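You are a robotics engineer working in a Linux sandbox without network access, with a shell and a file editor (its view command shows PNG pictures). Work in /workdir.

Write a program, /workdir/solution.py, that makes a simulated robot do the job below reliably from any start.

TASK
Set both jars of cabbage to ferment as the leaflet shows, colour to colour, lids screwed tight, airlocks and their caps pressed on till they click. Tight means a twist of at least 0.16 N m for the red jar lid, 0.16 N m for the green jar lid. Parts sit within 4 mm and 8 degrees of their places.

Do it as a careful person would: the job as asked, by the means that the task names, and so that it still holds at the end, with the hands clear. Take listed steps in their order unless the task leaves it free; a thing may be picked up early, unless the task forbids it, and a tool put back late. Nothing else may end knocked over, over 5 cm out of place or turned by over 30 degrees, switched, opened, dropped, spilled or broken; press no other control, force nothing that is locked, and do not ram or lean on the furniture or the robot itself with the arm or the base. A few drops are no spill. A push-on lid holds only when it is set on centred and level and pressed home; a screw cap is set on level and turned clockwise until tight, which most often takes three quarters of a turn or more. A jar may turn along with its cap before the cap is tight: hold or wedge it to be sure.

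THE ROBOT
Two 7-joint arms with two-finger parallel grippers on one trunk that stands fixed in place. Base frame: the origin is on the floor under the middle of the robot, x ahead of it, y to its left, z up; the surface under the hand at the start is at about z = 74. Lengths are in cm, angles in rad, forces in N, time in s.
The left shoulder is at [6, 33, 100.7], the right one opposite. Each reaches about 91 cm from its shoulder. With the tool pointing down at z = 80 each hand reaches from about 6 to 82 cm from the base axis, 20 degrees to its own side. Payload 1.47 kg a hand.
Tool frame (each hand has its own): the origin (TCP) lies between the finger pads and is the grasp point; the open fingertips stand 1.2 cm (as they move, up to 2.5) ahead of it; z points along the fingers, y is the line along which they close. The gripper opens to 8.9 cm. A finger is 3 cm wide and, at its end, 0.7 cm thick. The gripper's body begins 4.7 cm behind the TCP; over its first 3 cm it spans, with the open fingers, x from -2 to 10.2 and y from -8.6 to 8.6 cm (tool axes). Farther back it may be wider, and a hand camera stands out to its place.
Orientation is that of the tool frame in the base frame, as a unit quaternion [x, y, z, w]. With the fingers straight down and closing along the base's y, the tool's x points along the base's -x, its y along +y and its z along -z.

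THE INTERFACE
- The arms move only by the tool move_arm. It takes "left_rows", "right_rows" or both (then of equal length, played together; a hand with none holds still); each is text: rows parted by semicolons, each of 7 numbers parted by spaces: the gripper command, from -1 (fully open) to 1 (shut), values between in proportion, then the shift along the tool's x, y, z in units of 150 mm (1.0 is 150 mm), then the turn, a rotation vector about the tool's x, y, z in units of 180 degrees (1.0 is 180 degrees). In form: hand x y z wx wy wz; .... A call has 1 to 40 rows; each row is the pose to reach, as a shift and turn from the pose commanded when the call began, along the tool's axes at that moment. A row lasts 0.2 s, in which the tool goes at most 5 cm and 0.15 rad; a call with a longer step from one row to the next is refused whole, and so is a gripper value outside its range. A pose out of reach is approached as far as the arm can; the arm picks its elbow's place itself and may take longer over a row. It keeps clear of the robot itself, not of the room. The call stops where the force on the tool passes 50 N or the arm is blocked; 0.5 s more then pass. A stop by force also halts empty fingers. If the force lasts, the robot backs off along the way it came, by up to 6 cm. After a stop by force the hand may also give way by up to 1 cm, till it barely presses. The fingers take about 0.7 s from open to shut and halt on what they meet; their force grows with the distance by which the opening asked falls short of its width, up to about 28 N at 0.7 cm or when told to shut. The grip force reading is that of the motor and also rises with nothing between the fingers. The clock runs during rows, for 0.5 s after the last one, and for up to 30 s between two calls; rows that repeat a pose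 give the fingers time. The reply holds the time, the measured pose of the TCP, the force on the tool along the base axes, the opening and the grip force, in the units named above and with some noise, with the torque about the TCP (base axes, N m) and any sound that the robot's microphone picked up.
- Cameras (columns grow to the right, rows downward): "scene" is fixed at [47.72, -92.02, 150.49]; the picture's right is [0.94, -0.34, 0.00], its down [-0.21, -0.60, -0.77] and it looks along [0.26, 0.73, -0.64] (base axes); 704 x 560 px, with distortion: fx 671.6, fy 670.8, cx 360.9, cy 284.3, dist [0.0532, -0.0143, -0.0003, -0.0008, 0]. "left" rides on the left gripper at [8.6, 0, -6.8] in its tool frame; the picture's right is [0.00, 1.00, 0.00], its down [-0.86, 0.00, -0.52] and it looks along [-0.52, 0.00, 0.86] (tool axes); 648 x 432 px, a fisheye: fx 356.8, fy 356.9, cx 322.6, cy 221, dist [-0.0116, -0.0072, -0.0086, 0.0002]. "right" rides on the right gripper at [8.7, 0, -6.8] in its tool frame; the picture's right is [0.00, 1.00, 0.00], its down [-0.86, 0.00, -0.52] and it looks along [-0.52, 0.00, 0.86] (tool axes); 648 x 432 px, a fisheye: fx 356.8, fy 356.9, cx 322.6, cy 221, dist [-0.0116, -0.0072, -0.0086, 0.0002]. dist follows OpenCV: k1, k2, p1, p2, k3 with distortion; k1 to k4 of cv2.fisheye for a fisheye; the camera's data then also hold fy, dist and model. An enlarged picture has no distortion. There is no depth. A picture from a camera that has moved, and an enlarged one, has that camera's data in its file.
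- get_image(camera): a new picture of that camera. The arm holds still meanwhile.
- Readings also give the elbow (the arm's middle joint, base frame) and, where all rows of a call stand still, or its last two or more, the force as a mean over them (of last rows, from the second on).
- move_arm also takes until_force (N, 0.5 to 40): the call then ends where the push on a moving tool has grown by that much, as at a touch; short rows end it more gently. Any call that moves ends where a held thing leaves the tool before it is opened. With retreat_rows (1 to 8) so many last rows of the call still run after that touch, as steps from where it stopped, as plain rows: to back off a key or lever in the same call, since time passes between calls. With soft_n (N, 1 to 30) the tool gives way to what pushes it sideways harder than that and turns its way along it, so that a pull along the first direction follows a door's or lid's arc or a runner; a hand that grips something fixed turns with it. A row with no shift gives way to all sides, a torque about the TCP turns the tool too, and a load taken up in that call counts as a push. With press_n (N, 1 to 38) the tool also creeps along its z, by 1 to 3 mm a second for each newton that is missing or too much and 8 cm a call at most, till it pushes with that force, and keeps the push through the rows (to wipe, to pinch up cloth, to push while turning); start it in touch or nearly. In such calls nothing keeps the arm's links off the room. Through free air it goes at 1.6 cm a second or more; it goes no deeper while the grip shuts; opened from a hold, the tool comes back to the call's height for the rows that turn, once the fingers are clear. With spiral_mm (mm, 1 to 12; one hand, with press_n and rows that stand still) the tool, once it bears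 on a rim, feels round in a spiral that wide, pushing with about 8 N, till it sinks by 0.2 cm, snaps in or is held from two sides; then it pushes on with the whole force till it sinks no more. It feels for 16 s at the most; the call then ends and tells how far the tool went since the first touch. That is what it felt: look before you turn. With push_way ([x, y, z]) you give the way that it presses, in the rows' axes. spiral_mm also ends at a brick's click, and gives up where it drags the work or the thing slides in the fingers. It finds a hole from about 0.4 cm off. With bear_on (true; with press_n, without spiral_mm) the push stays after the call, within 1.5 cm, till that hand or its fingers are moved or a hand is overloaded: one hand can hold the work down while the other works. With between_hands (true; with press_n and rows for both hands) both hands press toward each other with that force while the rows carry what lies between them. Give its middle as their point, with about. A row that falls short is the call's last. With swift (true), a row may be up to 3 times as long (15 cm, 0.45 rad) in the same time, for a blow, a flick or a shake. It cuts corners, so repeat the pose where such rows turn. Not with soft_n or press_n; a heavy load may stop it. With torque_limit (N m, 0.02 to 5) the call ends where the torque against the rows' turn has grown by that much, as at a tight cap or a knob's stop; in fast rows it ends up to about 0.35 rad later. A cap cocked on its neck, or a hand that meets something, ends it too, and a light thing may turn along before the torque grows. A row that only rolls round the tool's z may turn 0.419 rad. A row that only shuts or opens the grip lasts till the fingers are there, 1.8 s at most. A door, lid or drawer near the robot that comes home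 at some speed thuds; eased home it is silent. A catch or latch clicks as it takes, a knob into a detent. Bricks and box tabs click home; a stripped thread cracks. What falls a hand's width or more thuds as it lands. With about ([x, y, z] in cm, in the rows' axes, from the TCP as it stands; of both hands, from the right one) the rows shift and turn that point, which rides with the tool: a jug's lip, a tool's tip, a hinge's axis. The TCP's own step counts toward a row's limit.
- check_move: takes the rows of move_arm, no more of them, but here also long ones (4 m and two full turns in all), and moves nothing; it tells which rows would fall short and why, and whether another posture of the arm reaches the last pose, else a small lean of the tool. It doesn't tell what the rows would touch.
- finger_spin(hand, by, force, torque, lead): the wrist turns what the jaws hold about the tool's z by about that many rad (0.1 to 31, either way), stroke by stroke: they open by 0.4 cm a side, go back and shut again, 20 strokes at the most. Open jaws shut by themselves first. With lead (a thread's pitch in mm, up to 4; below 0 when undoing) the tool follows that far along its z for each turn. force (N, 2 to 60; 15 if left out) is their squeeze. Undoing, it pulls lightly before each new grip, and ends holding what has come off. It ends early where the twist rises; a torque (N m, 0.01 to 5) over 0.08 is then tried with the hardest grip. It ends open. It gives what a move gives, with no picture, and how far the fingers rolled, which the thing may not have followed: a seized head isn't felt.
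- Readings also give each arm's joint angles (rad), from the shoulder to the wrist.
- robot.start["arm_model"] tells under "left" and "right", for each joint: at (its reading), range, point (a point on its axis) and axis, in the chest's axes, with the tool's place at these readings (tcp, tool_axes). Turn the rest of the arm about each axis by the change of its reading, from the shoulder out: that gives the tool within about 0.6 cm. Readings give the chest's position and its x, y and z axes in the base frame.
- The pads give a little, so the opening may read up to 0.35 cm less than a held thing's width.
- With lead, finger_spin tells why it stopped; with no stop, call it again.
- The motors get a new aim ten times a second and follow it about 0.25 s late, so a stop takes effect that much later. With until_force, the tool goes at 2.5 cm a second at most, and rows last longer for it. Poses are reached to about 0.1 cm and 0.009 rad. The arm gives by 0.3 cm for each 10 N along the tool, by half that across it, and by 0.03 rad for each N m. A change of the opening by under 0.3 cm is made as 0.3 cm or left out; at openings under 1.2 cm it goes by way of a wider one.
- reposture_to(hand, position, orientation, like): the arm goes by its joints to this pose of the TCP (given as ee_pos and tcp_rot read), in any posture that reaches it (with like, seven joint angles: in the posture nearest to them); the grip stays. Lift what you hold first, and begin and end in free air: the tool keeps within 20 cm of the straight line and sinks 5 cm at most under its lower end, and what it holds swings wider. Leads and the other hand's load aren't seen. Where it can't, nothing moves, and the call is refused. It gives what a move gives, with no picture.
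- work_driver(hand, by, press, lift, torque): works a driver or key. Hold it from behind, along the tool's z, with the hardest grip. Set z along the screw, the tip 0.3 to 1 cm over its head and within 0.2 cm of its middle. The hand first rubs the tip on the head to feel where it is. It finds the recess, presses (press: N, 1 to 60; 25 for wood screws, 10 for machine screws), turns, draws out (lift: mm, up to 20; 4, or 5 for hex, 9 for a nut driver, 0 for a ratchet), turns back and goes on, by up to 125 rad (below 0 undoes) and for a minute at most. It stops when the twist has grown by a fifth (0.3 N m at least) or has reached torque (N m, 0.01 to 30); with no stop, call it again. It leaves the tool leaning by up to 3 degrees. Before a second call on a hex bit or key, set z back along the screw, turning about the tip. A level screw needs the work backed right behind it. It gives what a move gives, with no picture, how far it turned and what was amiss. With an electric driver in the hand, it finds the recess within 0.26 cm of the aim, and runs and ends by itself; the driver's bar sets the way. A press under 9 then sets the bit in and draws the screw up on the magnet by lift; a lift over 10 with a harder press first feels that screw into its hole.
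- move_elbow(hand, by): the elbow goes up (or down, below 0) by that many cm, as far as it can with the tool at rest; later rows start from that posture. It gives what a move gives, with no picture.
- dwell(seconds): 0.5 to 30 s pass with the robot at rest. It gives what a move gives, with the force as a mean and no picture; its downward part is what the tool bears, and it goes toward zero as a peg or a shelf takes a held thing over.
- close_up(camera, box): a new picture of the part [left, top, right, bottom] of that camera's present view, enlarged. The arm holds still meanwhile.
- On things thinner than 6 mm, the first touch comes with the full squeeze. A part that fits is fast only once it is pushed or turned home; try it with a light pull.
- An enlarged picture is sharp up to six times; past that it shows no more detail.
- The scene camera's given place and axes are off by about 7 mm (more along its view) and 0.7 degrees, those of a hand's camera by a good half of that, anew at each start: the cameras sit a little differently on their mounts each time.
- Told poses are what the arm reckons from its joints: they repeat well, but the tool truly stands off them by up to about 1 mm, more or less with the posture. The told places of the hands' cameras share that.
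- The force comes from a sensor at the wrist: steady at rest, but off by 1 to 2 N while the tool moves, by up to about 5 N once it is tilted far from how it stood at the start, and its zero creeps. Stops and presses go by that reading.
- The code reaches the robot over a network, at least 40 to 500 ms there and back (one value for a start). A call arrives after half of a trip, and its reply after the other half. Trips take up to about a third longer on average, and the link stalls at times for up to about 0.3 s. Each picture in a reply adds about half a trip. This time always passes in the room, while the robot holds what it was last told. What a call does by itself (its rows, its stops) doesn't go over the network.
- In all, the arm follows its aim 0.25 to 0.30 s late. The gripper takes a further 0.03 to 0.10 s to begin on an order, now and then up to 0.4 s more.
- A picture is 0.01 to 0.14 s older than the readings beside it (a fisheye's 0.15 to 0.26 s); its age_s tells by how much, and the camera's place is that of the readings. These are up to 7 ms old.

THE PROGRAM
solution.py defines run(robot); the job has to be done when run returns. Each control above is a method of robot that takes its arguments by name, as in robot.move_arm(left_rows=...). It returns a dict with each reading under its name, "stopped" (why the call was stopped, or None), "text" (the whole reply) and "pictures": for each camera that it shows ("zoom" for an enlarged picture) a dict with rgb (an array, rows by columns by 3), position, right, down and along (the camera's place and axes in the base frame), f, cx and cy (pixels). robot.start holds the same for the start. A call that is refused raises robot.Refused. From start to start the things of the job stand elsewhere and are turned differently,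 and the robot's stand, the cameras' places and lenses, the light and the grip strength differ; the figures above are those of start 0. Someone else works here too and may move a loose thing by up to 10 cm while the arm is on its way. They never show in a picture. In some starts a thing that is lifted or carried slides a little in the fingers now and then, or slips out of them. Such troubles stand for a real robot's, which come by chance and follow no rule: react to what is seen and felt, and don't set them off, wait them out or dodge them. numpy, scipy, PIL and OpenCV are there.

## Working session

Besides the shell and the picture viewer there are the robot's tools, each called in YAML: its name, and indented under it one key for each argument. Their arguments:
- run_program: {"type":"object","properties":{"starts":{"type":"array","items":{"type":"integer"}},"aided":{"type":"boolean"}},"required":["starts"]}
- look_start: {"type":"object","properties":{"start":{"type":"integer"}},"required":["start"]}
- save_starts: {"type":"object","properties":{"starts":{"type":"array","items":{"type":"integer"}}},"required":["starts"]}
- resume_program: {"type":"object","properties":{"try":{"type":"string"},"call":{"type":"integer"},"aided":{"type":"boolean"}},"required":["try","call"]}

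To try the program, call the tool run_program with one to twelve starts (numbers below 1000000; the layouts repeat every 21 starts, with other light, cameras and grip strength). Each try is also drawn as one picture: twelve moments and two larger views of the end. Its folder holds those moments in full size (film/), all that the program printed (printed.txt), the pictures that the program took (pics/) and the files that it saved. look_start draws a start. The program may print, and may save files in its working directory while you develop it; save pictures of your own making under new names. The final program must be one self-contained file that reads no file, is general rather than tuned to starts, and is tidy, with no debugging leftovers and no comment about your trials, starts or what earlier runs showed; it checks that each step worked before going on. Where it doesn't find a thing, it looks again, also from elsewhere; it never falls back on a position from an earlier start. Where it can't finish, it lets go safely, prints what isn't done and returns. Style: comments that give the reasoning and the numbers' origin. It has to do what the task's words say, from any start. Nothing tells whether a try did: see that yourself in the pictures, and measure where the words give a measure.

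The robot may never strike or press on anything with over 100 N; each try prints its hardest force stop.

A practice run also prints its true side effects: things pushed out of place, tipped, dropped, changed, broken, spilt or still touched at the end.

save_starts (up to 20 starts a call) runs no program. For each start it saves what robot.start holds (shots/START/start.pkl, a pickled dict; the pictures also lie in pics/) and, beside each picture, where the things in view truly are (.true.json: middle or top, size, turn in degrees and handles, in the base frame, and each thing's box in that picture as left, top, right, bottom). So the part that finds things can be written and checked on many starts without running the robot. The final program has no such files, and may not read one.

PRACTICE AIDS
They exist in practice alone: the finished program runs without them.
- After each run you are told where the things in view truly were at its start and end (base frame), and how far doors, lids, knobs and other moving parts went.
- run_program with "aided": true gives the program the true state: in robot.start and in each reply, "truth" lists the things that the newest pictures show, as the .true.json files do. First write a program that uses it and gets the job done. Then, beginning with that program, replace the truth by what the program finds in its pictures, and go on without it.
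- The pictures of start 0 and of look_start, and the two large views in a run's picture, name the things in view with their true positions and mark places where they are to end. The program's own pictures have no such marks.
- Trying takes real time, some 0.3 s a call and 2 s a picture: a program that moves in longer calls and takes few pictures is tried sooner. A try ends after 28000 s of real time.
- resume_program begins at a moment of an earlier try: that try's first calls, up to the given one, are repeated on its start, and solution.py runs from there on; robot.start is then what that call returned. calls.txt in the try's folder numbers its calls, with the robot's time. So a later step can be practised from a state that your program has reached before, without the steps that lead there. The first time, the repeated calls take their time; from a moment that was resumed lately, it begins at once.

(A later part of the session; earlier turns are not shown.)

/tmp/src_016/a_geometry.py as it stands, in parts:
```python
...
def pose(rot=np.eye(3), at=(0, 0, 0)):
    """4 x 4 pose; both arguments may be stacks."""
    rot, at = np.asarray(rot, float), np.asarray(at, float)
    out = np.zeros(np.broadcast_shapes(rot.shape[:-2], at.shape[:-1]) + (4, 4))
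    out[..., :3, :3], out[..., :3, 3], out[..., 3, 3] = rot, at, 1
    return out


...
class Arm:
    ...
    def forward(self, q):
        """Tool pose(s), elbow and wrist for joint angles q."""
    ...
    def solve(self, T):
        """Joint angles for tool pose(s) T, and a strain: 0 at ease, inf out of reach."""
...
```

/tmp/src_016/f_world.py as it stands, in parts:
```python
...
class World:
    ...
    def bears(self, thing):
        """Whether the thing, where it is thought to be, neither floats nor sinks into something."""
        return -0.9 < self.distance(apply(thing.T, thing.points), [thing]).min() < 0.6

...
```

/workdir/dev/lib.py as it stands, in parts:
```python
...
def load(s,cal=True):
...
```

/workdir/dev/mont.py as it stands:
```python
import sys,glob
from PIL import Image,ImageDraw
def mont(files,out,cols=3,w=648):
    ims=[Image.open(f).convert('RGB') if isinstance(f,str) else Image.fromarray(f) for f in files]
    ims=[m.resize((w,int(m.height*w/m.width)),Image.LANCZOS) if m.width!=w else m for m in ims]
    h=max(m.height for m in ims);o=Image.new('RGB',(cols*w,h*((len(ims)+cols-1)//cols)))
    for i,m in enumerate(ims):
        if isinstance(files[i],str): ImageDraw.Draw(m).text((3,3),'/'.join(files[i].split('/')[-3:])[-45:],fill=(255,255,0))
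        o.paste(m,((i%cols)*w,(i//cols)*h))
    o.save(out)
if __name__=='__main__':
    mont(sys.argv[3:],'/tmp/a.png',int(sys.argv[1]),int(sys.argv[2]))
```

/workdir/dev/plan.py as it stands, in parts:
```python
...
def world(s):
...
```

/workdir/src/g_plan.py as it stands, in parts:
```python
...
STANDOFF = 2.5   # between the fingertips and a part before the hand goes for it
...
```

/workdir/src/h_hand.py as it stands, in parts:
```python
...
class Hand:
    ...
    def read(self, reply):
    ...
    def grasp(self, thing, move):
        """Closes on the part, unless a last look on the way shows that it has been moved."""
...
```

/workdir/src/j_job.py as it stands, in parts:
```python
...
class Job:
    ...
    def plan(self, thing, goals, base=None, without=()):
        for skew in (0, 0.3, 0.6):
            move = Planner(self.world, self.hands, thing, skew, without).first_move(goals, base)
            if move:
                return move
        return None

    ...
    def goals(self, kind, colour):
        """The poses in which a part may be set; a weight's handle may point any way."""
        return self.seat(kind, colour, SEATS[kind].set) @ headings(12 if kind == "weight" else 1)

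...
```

View /workdir/runs/017_start34/film.png

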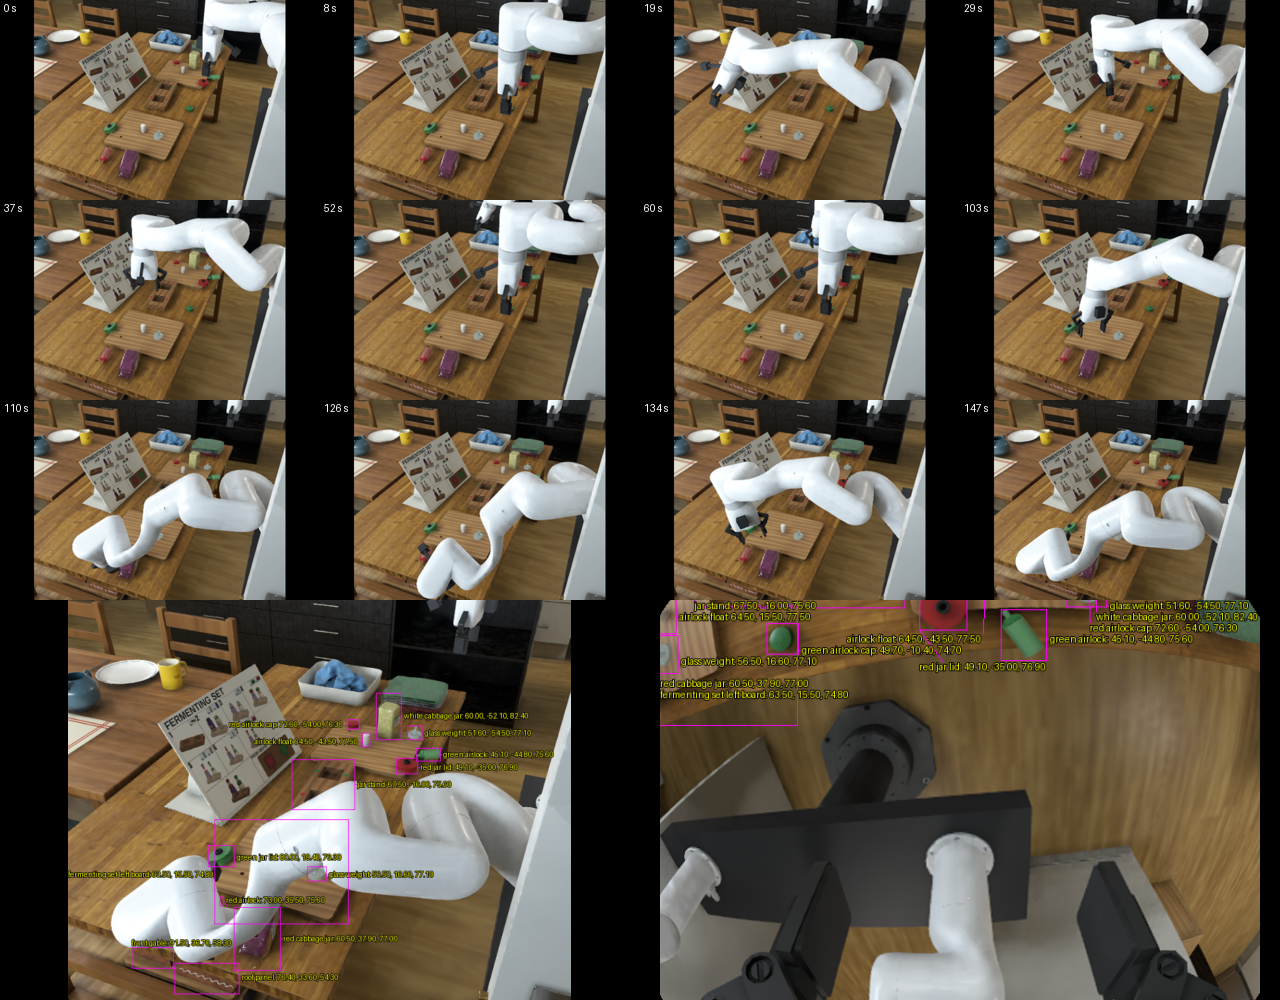

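```bash
cd /workdir; grep -n "PLAN\|c37" runs/017_start34/log.txt | cut -c1-330; cat > /tmp/t.py <<'E'
exec(open('/workdir/dev/lib.py').read())
for s in range(20):
    d=pickle.load(open(f'data/{s}.pkl','rb'))
    st=[t for t in d['truth'] if t['name']=='jar stand'][0]
    dn=[(t['name'],t.get('centre') or t.get('top'),t.get('size'),t.get('yaw')) for t in d['truth'] if any(k in t['name'] for k in('door','fridge','table'))]
    print(s,st['centre'],d['start']['pictures']['scene']['position'],dn)
E
python3 /tmp/t.py
```

```text
23:105 c35 PLAN red jar left tilt 45 hold -45 w6.0 open 7.6 final True cost 0.8
25:110 c37   . l repo 60.08 43.78 86.99 F -0.2 0.4 -0.1 M -0.06 -0.02 0.03 w 7.6 stopped= the arm was blocked (forearm on something outsi the left forearm leant on some= stops so far=1 dq=-0.09 0.03 -0.01 0.06 0.20 0.01 -0.73
26:110 c37 SETBACK stopped (left hand): the arm was blocked (forearm on something outside); the commanded pose is now the measured one
27:110 c37 ==== STEP jar red
46:134 c46 PLAN red jar left tilt 42 hold -45 w6.0 open 7.6 final True cost 0.7
0 [63.5, -9.0, 75.6] [ 47.72 -92.02 150.49] []
1 [64.2, -2.8, 75.6] [   7.57 -106.05  221.28] []
2 [62.1, -3.9, 75.6] [ 45.3  -88.54 141.16] []
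3 [68.5, 1.0, 75.6] [ 41.77  76.89 153.27] []
4 [64.9, -14.1, 75.6] [ 15.13 -89.68 131.82] []
5 [64.3, -12.9, 75.6] [  37.02 -101.46  128.63] []
6 [63.5, 1.0, 75.6] [ 21.99  81.16 141.37] []
7 [65.9, 6.1, 75.6] [ 31.12  63.93 163.08] []
8 [65.6, -2.1, 75.6] [ 37.07  74.96 147.98] []
9 [64.2, -7.6, 75.6] [ 45.14  71.09 141.58] []
10 [63.7, 6.6, 75.6] [ 23.31 -68.72 144.62] []
11 [65.8, -10.3, 75.6] [ 34.23  58.78 175.99] []
12 [65.3, -4.9, 75.6] [ 35.76  68.11 143.26] []
13 [67.5, -16.0, 75.6] [ 23.27 -91.32 160.92] []
14 [64.6, 6.6, 75.6] [ 39.04 -76.57 141.54] []
15 [62.5, -12.2, 75.6] [ 36.59 -71.3  171.05] []
16 [65.5, -0.5, 75.6] [ 14.75 -74.76 157.58] []
17 [64.8, -3.0, 75.6] [ 37.22 -54.57 169.9 ] []
18 [65.8, -4.5, 75.6] [ 35.19 -75.49 150.57] []
19 [63.5, 4.9, 75.6] [ 15.86 -94.42 171.38] []
```

```bash
cd /workdir; ls shots | head -30; python3 dev/mont.py 4 420 $(for s in 0 1 2 3 4 5 6 7 8 11 13 16; do ls shots/$s/pics/*scene.png; done)
```

```text
0
1
10
11
12
13
14
15
16
17
18
19
2
3
4
5
6
7
8
9
```

View /tmp/a.png

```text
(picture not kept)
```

```bash
cd /workdir; sed -n '18,27p;46,60p' runs/017_start34/log.txt | cut -c1-200; grep -v Setback runs/017_start34/printed.txt | cut -c1-300 | head; cat > /tmp/t.py <<'E'
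exec(open('/workdir/dev/lib.py').read())
sts=pickle.load(open('runs/017_start34/states.pkl','rb'));st=sts['start']
class R: start=st
j=Job(R);s=sts[37]
for t,T in zip(j.world.things,s['T']): t.T=T
j.world.clutter=np.float64(s['clutter'])
th=j.world.things[4]
m=j.plan(th,j.goals('jar','red'),j.stand)
arm=m.hand.arm
for T in (m.grasp@pose(at=(0,0,-m.back-STANDOFF)),m.grasp):
    q=arm.solve(T)[0];print(q,[a[...,:3,3] if a.ndim==2 else a for a in arm.forward(q)])
q=arm.solve(m.grasp@pose(at=(0,0,-m.back-STANDOFF)))[0]-[-0.09,0.03,-0.01,0.06,0.20,0.01,-0.73]
print(q,[a[...,:3,3] if a.ndim==2 else a for a in arm.forward(q)])
E
python3 /tmp/t.py; python3 dev/mont.py 2 640 runs/017_start34/film/0[89]* 
```

```text
71 c31   . r repo 37.64 -36.19 114.35 F -0.2 -0.2 -0.1 M 0.05 -0.03 0.01 w 8.88
71 c31 ==== STEP jar red
103 c32   . l repo 60.33 33.20 92.58 F -0.4 -0.4 0.4 M 0.01 -0.06 -0.01 w 8.88
105 c34   . l repo 62.99 41.52 92.85 F -0.1 0.0 0.2 M 0.01 -0.02 0.00 w 8.88
105 c35 locate red jar 0.67 d 0.0 -0.0 0.0 at 60.7 38.1 77.0 t90 err -0.02 0.15 -0.00 t90
105 c35 PLAN red jar left tilt 45 hold -45 w6.0 open 7.6 final True cost 0.8
107 c36   . l move 62.98 41.56 92.85 F -0.1 0.1 0.2 M 0.00 -0.02 0.01 w 7.6
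110 c37   . l repo 60.08 43.78 86.99 F -0.2 0.4 -0.1 M -0.06 -0.02 0.03 w 7.6 stopped= the arm was blocked (forearm on something outsi the left forearm leant on some= stops so far=1 dq=-0.09 0.03 -0.0
110 c37 SETBACK stopped (left hand): the arm was blocked (forearm on something outside); the commanded pose is now the measured one
110 c37 ==== STEP jar red
134 c46 PLAN red jar left tilt 42 hold -45 w6.0 open 7.6 final True cost 0.7
137 c47   . l repo 61.58 45.31 85.86 F 0.0 0.3 -0.3 M -0.07 0.01 0.00 w 7.6 hardest press of base, trunk o=56 N stops so far=6
137 c48 grasp red jar 0.69 n51 d 0.06 -0.13 -0.02 r0.8 at 60.4 38.0 77.2 t85 err -0.27 -0.03 0.19 t90
142 c49   . l move 60.67 38.54 78.22 F 0.0 0.1 -0.3 M -0.05 0.00 0.01 w 7.6 un=6 hardest press of base, trunk o=56 N stops so far=6
144 c50   . l move 60.69 38.64 78.28 F 2.5 0.8 2.3 M 0.00 -0.06 0.00 w 6.72 hardest press of base, trunk o=56 N stops so far=6
145 c51   . l move 60.64 38.61 78.24 F -0.1 0.2 -0.1 M -0.04 -0.01 0.01 w 7.68 hardest press of base, trunk o=56 N stops so far=6
147 c52   . l move 61.50 44.64 85.16 F 0.1 0.4 -0.2 M -0.05 0.01 -0.01 w 7.68 hardest press of base, trunk o=56 N stops so far=6
147 c52 SETBACK the fingers did not get hold of the red jar
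147 c52 GAVE UP
147 c52 END cpu 50
[-0.514  0.574 -0.     1.7    0.778  1.278 -2.282] [array([59.173, 45.714, 85.259]), array([ 23.679,  42.972, 122.45 ]), array([ 50.806,  58.279, 106.235])]
[-0.369  0.659 -0.     1.788  0.906  1.086 -2.349] [array([60.583, 38.624, 78.03 ]), array([ 26.605,  40.955, 120.631]), array([52.602, 50.999, 99.267])]
[-0.424  0.544  0.01   1.64   0.578  1.268 -1.552] [array([59.963, 43.985, 86.749]), array([ 23.923,  41.022, 123.05 ]), array([ 53.671,  54.059, 109.7  ])]
```

View /tmp/a.png

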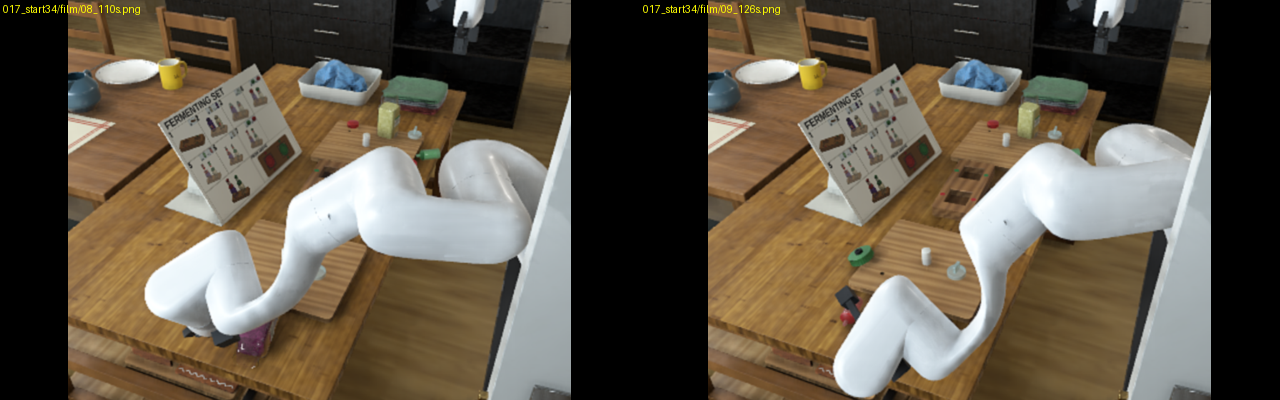

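```bash
cd /workdir; awk '$2>="c1" {n=substr($2,2)+0; if(n>=192&&n<=248)print}' runs/017_start27/log.txt | sed -E 's/stops so far=[0-9]+//; s/hardest[^=]*=[^ ]* N//' | cut -c1-170
```

```text
483 c192   . r repo 53.14 20.43 88.52 F 0.7 1.2 -0.4 M -0.12 0.09 0.03 w 7.52
486 c193   . r repo 37.62 -36.22 114.42 F 0.0 0.0 0.0 M 0.03 0.03 -0.01 w 7.52
488 c194   . l repo 52.48 18.69 88.45 F 0.1 1.2 1.2 M -0.24 0.02 -0.02 w 1.6
492 c196   . l repo 55.11 24.06 89.17 F -0.5 0.2 -0.4 M -0.03 -0.08 0.01 w 1.6
492 c197 locate red lid 0.91 d -0.1 0.2 -0.1 at 53.9 22.9 76.9 t0 err -0.07 0.10 0.00 t0
492 c197 PLAN red lid left tilt 0 hold 0 w5.95 open 7.6 final True cost 0.5
495 c198   . l move 55.09 23.97 89.17 F -0.4 0.1 -0.3 M -0.02 -0.07 0.00 w 7.6
497 c199   . l repo 53.90 22.85 82.76 F -0.8 0.7 0.4 M -0.11 -0.12 0.00 w 7.6
497 c200 grasp red lid 0.93 n68 d -0.00 0.00 0.07 r0.1 at 53.9 22.9 77.0 t0 err -0.07 0.10 0.07 t0
501 c201   . l move 53.91 22.94 78.11 F -0.4 0.5 0.3 M -0.07 -0.06 0.01 w 7.6 un=6
504 c202   . l move 53.92 22.94 78.15 F -0.5 0.4 0.4 M -0.06 -0.09 0.01 w 5.84
505 c203   . l move 53.86 22.98 81.08 F -0.6 0.8 0.1 M -0.12 -0.10 -0.01 w 5.84
513 c204   . l move 61.72 7.49 94.26 F -0.4 0.6 0.1 M -0.08 -0.07 -0.01 w 5.84
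516 c206   . l move 63.75 15.44 92.20 F -0.6 0.3 0.2 M -0.04 -0.09 -0.01 w 5.84
516 c207 sight_base red jar 0.17 n190 d 0.01 0.12 -0.18 r0.3 at 63.7 7.6 81.9 t0 err 0.11 0.20 -0.10 t0
516 c209 measure_hold red lid 0.94 n58 d 0.02 0.03 0.05 r0.1 at 63.8 15.5 91.1 t0 err -0.02 0.07 0.08 t0
524 c210   . l move 63.66 7.59 92.03 F -0.2 0.4 0.4 M -0.05 -0.04 0.00 w 5.84
525 c211   . l move 63.71 7.58 91.58 F -0.6 0.1 -0.1 M -0.04 -0.11 -0.01 w 5.84
527 c212   . l move 63.73 7.57 91.43 F -0.2 0.4 0.8 M -0.07 -0.04 0.00 w 5.84 un=3 stopped=FORCE
528 c213   . l move 63.70 7.59 91.53 F -0.5 0.4 -0.1 M -0.05 -0.07 -0.01 w 5.84
531 c214   . l move 61.68 7.50 94.07 F -0.5 0.4 0.2 M -0.06 -0.09 -0.01 w 5.84
535 c216   . l move 63.68 15.59 91.94 F -0.3 0.2 0.2 M -0.04 -0.04 0.00 w 5.84
535 c217 sight_base red jar 0.17 n190 d -0.04 0.04 -0.15 r1.8 at 63.7 7.6 81.7 t0 err 0.08 0.24 -0.26 t0
535 c219 measure_hold red lid 0.94 n58 d 0.04 0.02 0.01 r0.2 at 63.7 15.6 90.8 t0 err -0.05 0.14 0.12 t0
542 c220   . l move 63.65 7.59 91.82 F -0.4 0.5 0.0 M -0.07 -0.06 -0.01 w 5.84
543 c221   . l move 63.52 7.65 91.49 F -0.5 0.3 -0.2 M -0.05 -0.08 -0.01 w 5.84
545 c222   . l move 63.65 7.61 91.42 F -0.4 0.3 1.0 M -0.07 -0.02 0.00 w 5.84
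546 c223   . l move 63.64 7.60 91.42 F -0.3 0.3 0.7 M -0.06 -0.04 0.00 w 5.84 un=3 stopped=FORCE
548 c224   . l move 63.64 7.60 91.42 F -0.4 0.4 0.5 M -0.06 -0.05 -0.01 w 5.84
549 c225   . l move 63.84 7.53 91.45 F -0.4 0.1 0.6 M -0.06 -0.05 0.00 w 5.84
551 c226   . l move 63.85 7.54 91.45 F -0.4 0.5 0.9 M -0.08 -0.06 -0.01 w 5.84 un=3 stopped=FORCE
552 c227   . l move 63.85 7.54 91.45 F -0.7 0.4 0.5 M -0.07 -0.10 -0.01 w 5.84
554 c228   . l move 63.69 7.80 91.43 F -0.7 0.3 0.0 M -0.05 -0.11 0.00 w 5.84
555 c229   . l move 63.70 7.79 91.43 F -0.4 0.4 0.7 M -0.07 -0.07 0.00 w 5.84 un=3 stopped=FORCE
557 c230   . l move 63.70 7.79 91.43 F -0.5 0.4 0.4 M -0.06 -0.08 0.00 w 5.84
558 c231   . l move 63.46 7.73 91.42 F -0.6 0.3 -0.3 M -0.03 -0.10 -0.01 w 5.84
560 c232   . l move 63.46 7.74 91.42 F -0.7 0.5 0.5 M -0.07 -0.07 -0.01 w 5.84 un=3 stopped=FORCE
561 c233   . l move 63.47 7.74 91.42 F -0.7 0.4 0.3 M -0.05 -0.08 -0.01 w 5.84
562 c234   . l move 63.42 7.64 91.43 F -0.6 0.7 0.1 M -0.09 -0.10 -0.01 w 5.84
564 c235   . l move 63.42 7.64 91.43 F -0.3 0.6 1.1 M -0.10 -0.07 0.00 w 5.84 un=3 stopped=FORCE
566 c236   . l move 63.43 7.63 91.43 F -0.6 0.6 0.6 M -0.07 -0.08 -0.01 w 5.84
567 c237   . l move 63.49 7.39 91.38 F -0.6 0.8 0.2 M -0.10 -0.11 -0.01 w 5.84
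570 c238   . l move 63.53 7.42 90.46 F -0.2 -0.4 0.3 M 0.00 -0.02 -0.01 w 5.84 un=3 stopped=FORCE
572 c239   . l move 63.53 7.43 90.45 F -0.4 0.3 0.3 M -0.04 -0.07 -0.01 w 7.56
573 c240   . l move 63.53 7.42 90.46 F -0.4 0.2 0.3 M -0.03 -0.07 0.00 w 7.56
610 c241   . l fing 63.41 7.43 90.13 F -0.4 0.4 0.2 M -0.06 -0.07 0.00 w 7.32 by=10 stopped=the twist at the wrist rose to the torque asked  fingers rolled=6.283 strokes=
612 c242   . l move 63.41 7.43 90.14 F -0.5 0.4 0.2 M -0.05 -0.08 0.00 w 7.6
613 c243   . l move 63.39 7.46 93.87 F -0.2 0.4 0.3 M -0.06 -0.04 0.00 w 7.6
613 c244 sits red lid 0.89 n68 d -0.05 -0.20 0.40 r0.4 at 63.6 7.4 88.9 t0 err 0.03 0.13 0.11 t0
619 c245   . l move 62.47 4.49 100.24 F -0.2 1.0 1.1 M -0.19 -0.02 -0.03 w 7.6
622 c247   . l repo 64.41 9.82 100.63 F -0.5 0.2 -0.6 M -0.04 -0.08 0.02 w 7.64
622 c248 sits red lid 0.84 n138 d -0.02 -0.21 0.37 r2.0 at 63.6 7.4 88.9 t0 err 0.05 0.13 0.08 t0
622 c248 NOT SITTING red lid
622 c248 SETBACK the red lid does not sit right
622 c248 ==== STEP lid red
```

```bash
cd /workdir; awk '{n=substr($2,2)+0; if(n>=262&&n<=312)print}' runs/017_start36/log.txt | sed -E 's/stops so far=[0-9]+//; s/hardest[^=]*=[^ ]* N//' | cut -c1-150; echo; awk '{n=substr($2,2)+0; if(n>=380&&n<=392)print}' runs/017_start35/log.txt | sed -E 's/stops so far=[0-9]+//; s/hardest[^=]*=[^ ]* N//' | cut -c1-150
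```

```text
600 c262   . l move 52.66 11.84 78.74 F -0.8 0.4 1.2 M -0.15 -0.04 -0.10 w 4.79 un=6
602 c263   . l move 52.65 11.79 78.70 F -1.0 0.0 1.2 M -0.12 -0.06 -0.10 w 3.16
603 c264   . l move 52.58 11.84 81.62 F -0.9 0.1 0.8 M -0.09 -0.04 -0.07 w 3.16
606 c265   . l repo 61.90 3.48 98.25 F -1.0 0.5 0.4 M 0.01 -0.11 0.12 w 3.16
608 c266   . l repo 66.30 1.16 96.14 F -1.2 0.7 0.6 M 0.01 -0.16 0.15 w 3.16
616 c268   . l move 56.30 -2.75 96.25 F -0.8 0.5 0.5 M 0.02 -0.12 0.11 w 3.16
616 c269 sight_base red lid 0.91 n141 d -0.07 -0.00 0.21 r2.7 at 63.9 -6.3 88.8 t0 err -0.15 0.13 0.05 t0
616 c271 measure_hold red airlock 0.98 n22 d -0.08 0.12 -0.02 r0.3 at 55.8 -4.1 94.3 t0 err -0.10 0.03 0.08 t0
624 c272   . l move 64.42 -4.89 96.44 F -1.1 0.4 0.4 M 0.03 -0.15 0.14 w 3.16
625 c273   . l move 64.52 -5.04 96.07 F -0.9 0.5 1.0 M 0.06 -0.13 0.14 w 3.16
626 c274   . l move 64.35 -4.98 96.09 F -0.9 0.3 0.6 M 0.03 -0.14 0.12 w 3.16
630 c275   . l move 64.46 -5.01 94.76 F -0.8 0.4 1.7 M 0.01 -0.14 0.11 w 3.16 un=3 stopped=FORCE
634 c276   . l move 64.48 -5.05 94.74 F -1.3 1.0 1.4 M 0.02 -0.14 0.13 w 3.16 un=22 stopped=FORCE
635 c277   . l move 64.45 -4.95 94.61 F -1.0 0.3 0.7 M 0.05 -0.14 0.13 w 4.84
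637 c278   . l move 65.60 -1.53 98.35 F -1.1 0.2 0.5 M 0.03 -0.15 0.13 w 4.84
638 c279   . l move 65.59 -1.54 98.30 F -1.1 0.5 0.7 M 0.00 -0.15 0.13 w 2.35
640 c280   . l move 64.10 -5.67 99.88 F -0.9 0.7 0.7 M 0.00 -0.13 0.13 w 2.35
646 c281   . l move 64.19 -5.92 97.50 F -3.3 0.6 22.7 M -0.11 -0.25 0.09 w 2.16 un=28
648 c282   . l move 64.07 -5.77 97.77 F -2.0 0.5 4.5 M -0.05 -0.13 0.11 w 2.44
650 c283   . l move 64.18 -5.62 99.47 F -0.9 0.6 0.6 M 0.00 -0.14 0.13 w 2.41
651 c284   . l move 64.07 -5.64 99.96 F -1.0 0.5 0.7 M 0.02 -0.13 0.13 w 2.41
658 c285   . l move 64.35 -6.06 97.26 F -3.3 -0.1 30.6 M -0.22 -0.39 0.14 w 2.83 un=39
661 c286   . l move 64.23 -5.77 97.77 F -1.8 0.8 3.0 M 0.01 -0.16 0.12 w 2.49 stopped= the held thing left the tool; the commanded pos
662 c287   . l move 64.12 -5.64 99.77 F -1.1 0.6 0.8 M 0.01 -0.16 0.14 w 2.44
662 c287 SETBACK the red airlock did not click
662 c287 ==== STEP airlock red
666 c288   . l repo 37.67 36.23 114.36 F -0.9 0.0 1.4 M 0.01 -0.15 0.00 w 2.44
668 c289   . r repo 62.10 -13.78 102.60 F -0.8 0.7 0.0 M -0.11 -0.09 -0.06 w 7.56
670 c291   . r repo 59.00 -8.22 104.10 F -0.6 0.6 0.5 M -0.10 -0.06 -0.03 w 7.56 dq=0.16 -0.00 -0.16 -0.00 0.02 -0.00 -0.01
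670 c292 sits red airlock 0.50 n78 d 0.20 -0.00 0.13 r5.7 at 64.1 -6.3 92.7 t0 err 0.07 0.03 -0.01 t0
670 c292 PLAN red airlock right tilt 0 hold 0 w3.2 open 4.8 final True cost 0.0
673 c293   . r move 59.02 -8.25 104.08 F -0.7 0.5 0.6 M -0.09 -0.07 -0.03 w 4.84
675 c294   . r repo 64.05 -6.23 101.10 F -0.5 -0.2 0.3 M 0.03 -0.07 0.01 w 4.84
675 c295 grasp red airlock 0.56 n36 d -0.09 -0.02 0.06 r0.1 at 64.0 -6.3 92.6 t0 err -0.02 0.01 -0.08 t0
680 c296   . r move 64.06 -6.30 94.12 F -0.6 -0.1 0.3 M 0.01 -0.09 0.01 w 4.84 un=6
682 c297   . r move 64.06 -6.29 94.16 F -0.5 -0.1 0.4 M 0.02 -0.07 0.01 w 3.16
685 c298   . r move 64.06 -6.27 94.97 F -0.9 -0.4 0.0 M 0.05 -0.12 0.00 w 3.16 un=3
687 c299   . r move 64.08 -6.26 97.95 F -0.5 0.0 -0.6 M 0.00 -0.06 0.01 w 3.16
689 c300   . r move 61.85 -6.28 98.12 F -0.4 -0.4 -0.2 M 0.05 -0.05 0.01 w 3.16
693 c302   . r move 67.88 -12.32 96.06 F -0.5 -0.3 -0.1 M 0.03 -0.07 0.01 w 3.16
693 c303 sight_base red lid 0.93 n141 d 0.20 -0.04 0.07 r4.6 at 64.1 -6.3 88.9 t0 err 0.06 -0.00 0.12 t0
693 c305 measure_hold red airlock 0.88 n19 d -0.04 -0.05 0.18 r0.1 at 67.8 -12.4 94.6 t0 err 0.04 -0.07 0.03 t0
698 c306   . r move 64.09 -6.27 95.94 F -0.5 -0.1 0.0 M 0.02 -0.08 0.01 w 3.16
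699 c307   . r move 64.08 -6.21 95.58 F -0.6 -0.2 0.0 M 0.02 -0.08 0.02 w 3.16
703 c308   . r move 64.08 -6.23 94.17 F -0.7 -0.1 0.4 M 0.00 -0.07 0.02 w 3.16 un=3 stopped=FORCE
706 c309   . r move 64.16 -6.17 94.17 F -1.5 -0.5 1.0 M 0.01 -0.03 0.01 w 3.16 un=22 stopped=FORCE
708 c310   . r move 64.11 -6.20 94.13 F -0.6 -0.1 -0.2 M 0.01 -0.08 0.02 w 4.84
709 c311   . r move 64.07 -6.19 100.01 F -0.4 -0.3 -0.4 M 0.03 -0.05 0.02 w 4.84
710 c312   . r move 64.10 -6.22 100.04 F -0.4 -0.3 0.0 M 0.05 -0.05 0.01 w 2.35

857 c380   . r move 64.00 12.57 99.96 F -0.2 0.1 -0.1 M 0.01 -0.04 -0.02 w 3.81
858 c381   . r move 63.95 12.74 99.49 F 0.1 -0.3 -0.2 M 0.07 0.00 0.00 w 3.81
859 c382   . r move 64.01 12.62 99.46 F 0.0 -0.4 -0.4 M 0.09 -0.01 0.01 w 3.81
863 c383   . r move 63.96 12.58 98.19 F -0.2 -0.1 0.4 M 0.05 -0.03 -0.01 w 3.81 un=3 stopped=FORCE
866 c384   . r move 64.01 12.63 98.18 F -0.5 0.2 0.7 M -0.02 -0.07 -0.03 w 3.81 un=14 stopped=FORCE
868 c385   . r move 63.92 12.61 98.17 F 0.0 0.3 -0.3 M -0.01 -0.01 -0.02 w 5.4
869 c386   . r move 63.38 12.20 100.66 F -0.1 -0.3 -0.4 M 0.07 -0.02 -0.01 w 5.4
870 c387   . r move 63.40 12.21 100.73 F 0.1 -0.6 -0.3 M 0.11 0.00 0.02 w 2.4
870 c387 SETBACK out of reach
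870 c387 ==== STEP cap red
874 c388   . r repo 37.74 -36.08 114.39 F 0.1 -0.3 0.0 M 0.06 0.02 0.00 w 2.4
876 c389   . l repo 59.47 11.58 106.46 F 0.3 -0.1 0.4 M -0.01 0.04 0.01 w 3.75
880 c391   . l repo 62.64 16.21 106.66 F 0.2 -0.2 0.4 M 0.03 0.02 -0.01 w 3.75
880 c392 sits red cap 0.69 n72 d -0.04 -0.06 0.11 r2.0 at 64.0 12.6 95.9 t0 err 0.01 -0.07 -0.04 t0
880 c392 PLAN red cap left tilt 0 hold 0 w3.8 open 5.4 final True cost 0.0
```

```bash
cd /workdir; cp -r src backup/src_017
python3 dev/stats.py 017; python3 dev/mont.py 8 200 $(for r in runs/017_start{27,25,30,31,35,36}; do ls $r/o*sight_base_jar.jpg | head -8; done)
```

```text
grasp airlock 25 low 56 66 68 70 73 med 87
grasp cap 17 low 79 81 84 86 88 med 92
grasp float 18 low 0 0 73 84 84 med 87
grasp jar 27 low 40 43 44 45 45 med 51
grasp lid 28 low 85 87 87 88 89 med 91
grasp weight 23 low 0 54 62 65 66 med 71
locate airlock 24 low 71 81 83 83 84 med 86
locate cap 16 low 85 88 88 88 89 med 90
locate float 20 low 0 0 76 81 84 med 89
locate jar 51 low 5 6 7 12 16 med 46
locate lid 28 low 81 83 83 84 85 med 91
locate weight 24 low 0 58 60 60 61 med 65
measure_hold airlock 26 low 56 60 61 61 64 med 77
measure_hold cap 18 low 70 79 82 84 86 med 88
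measure_hold float 16 low 80 85 86 88 91 med 92
measure_hold jar 34 low 29 30 35 35 38 med 55
measure_hold lid 26 low 81 81 82 83 84 med 89
measure_hold weight 22 low 55 66 74 76 76 med 79
sight_base airlock 34 low 60 62 64 64 65 med 71
sight_base jar 38 low 17 17 17 24 26 med 40
sight_base lid 17 low 71 73 73 80 80 med 89
sight_base stand 27 low 59 60 61 63 63 med 95
sits airlock 18 low 34 45 48 50 54 med 59
sits cap 17 low 69 71 72 73 74 med 80
sits dome 27 low 44 45 46 49 50 med 67
sits jar 24 low 21 21 23 24 34 med 46
sits lid 33 low 81 81 82 82 82 med 89
sits weight 18 low 62 64 65 66 67 med 72
relative error jar med 0.11 worst [0.2  0.21 0.21 0.99 1.5 ]
relative error weight med 0.09 worst [0.15 0.15 0.17 0.19 0.29]
relative error lid med 0.10 worst [0.14 0.16 0.16 0.18 0.18]
relative error airlock med 0.07 worst [0.09 0.09 0.11 0.11 0.16]
relative error float med 0.05 worst [0.09 0.09 0.1  0.1  0.1 ]
relative error cap med 0.06 worst [0.09 0.09 0.09 0.09 0.11]
spin 6.2 6.2 6.2 0.0 0.1 0.0 0.0 0.0 6.3 6.2 5.3 6.2 6.2 6.1 6.4 5.6 6.2 6.2 6.2 6.2 6.2 6.2
airlock 22 28 22 22 22 28 28 22 39 28 28 22 28 22 28 28
cap 28 28 28 28 28 14 28 14 14 28 14 14 28 28 28 28
```

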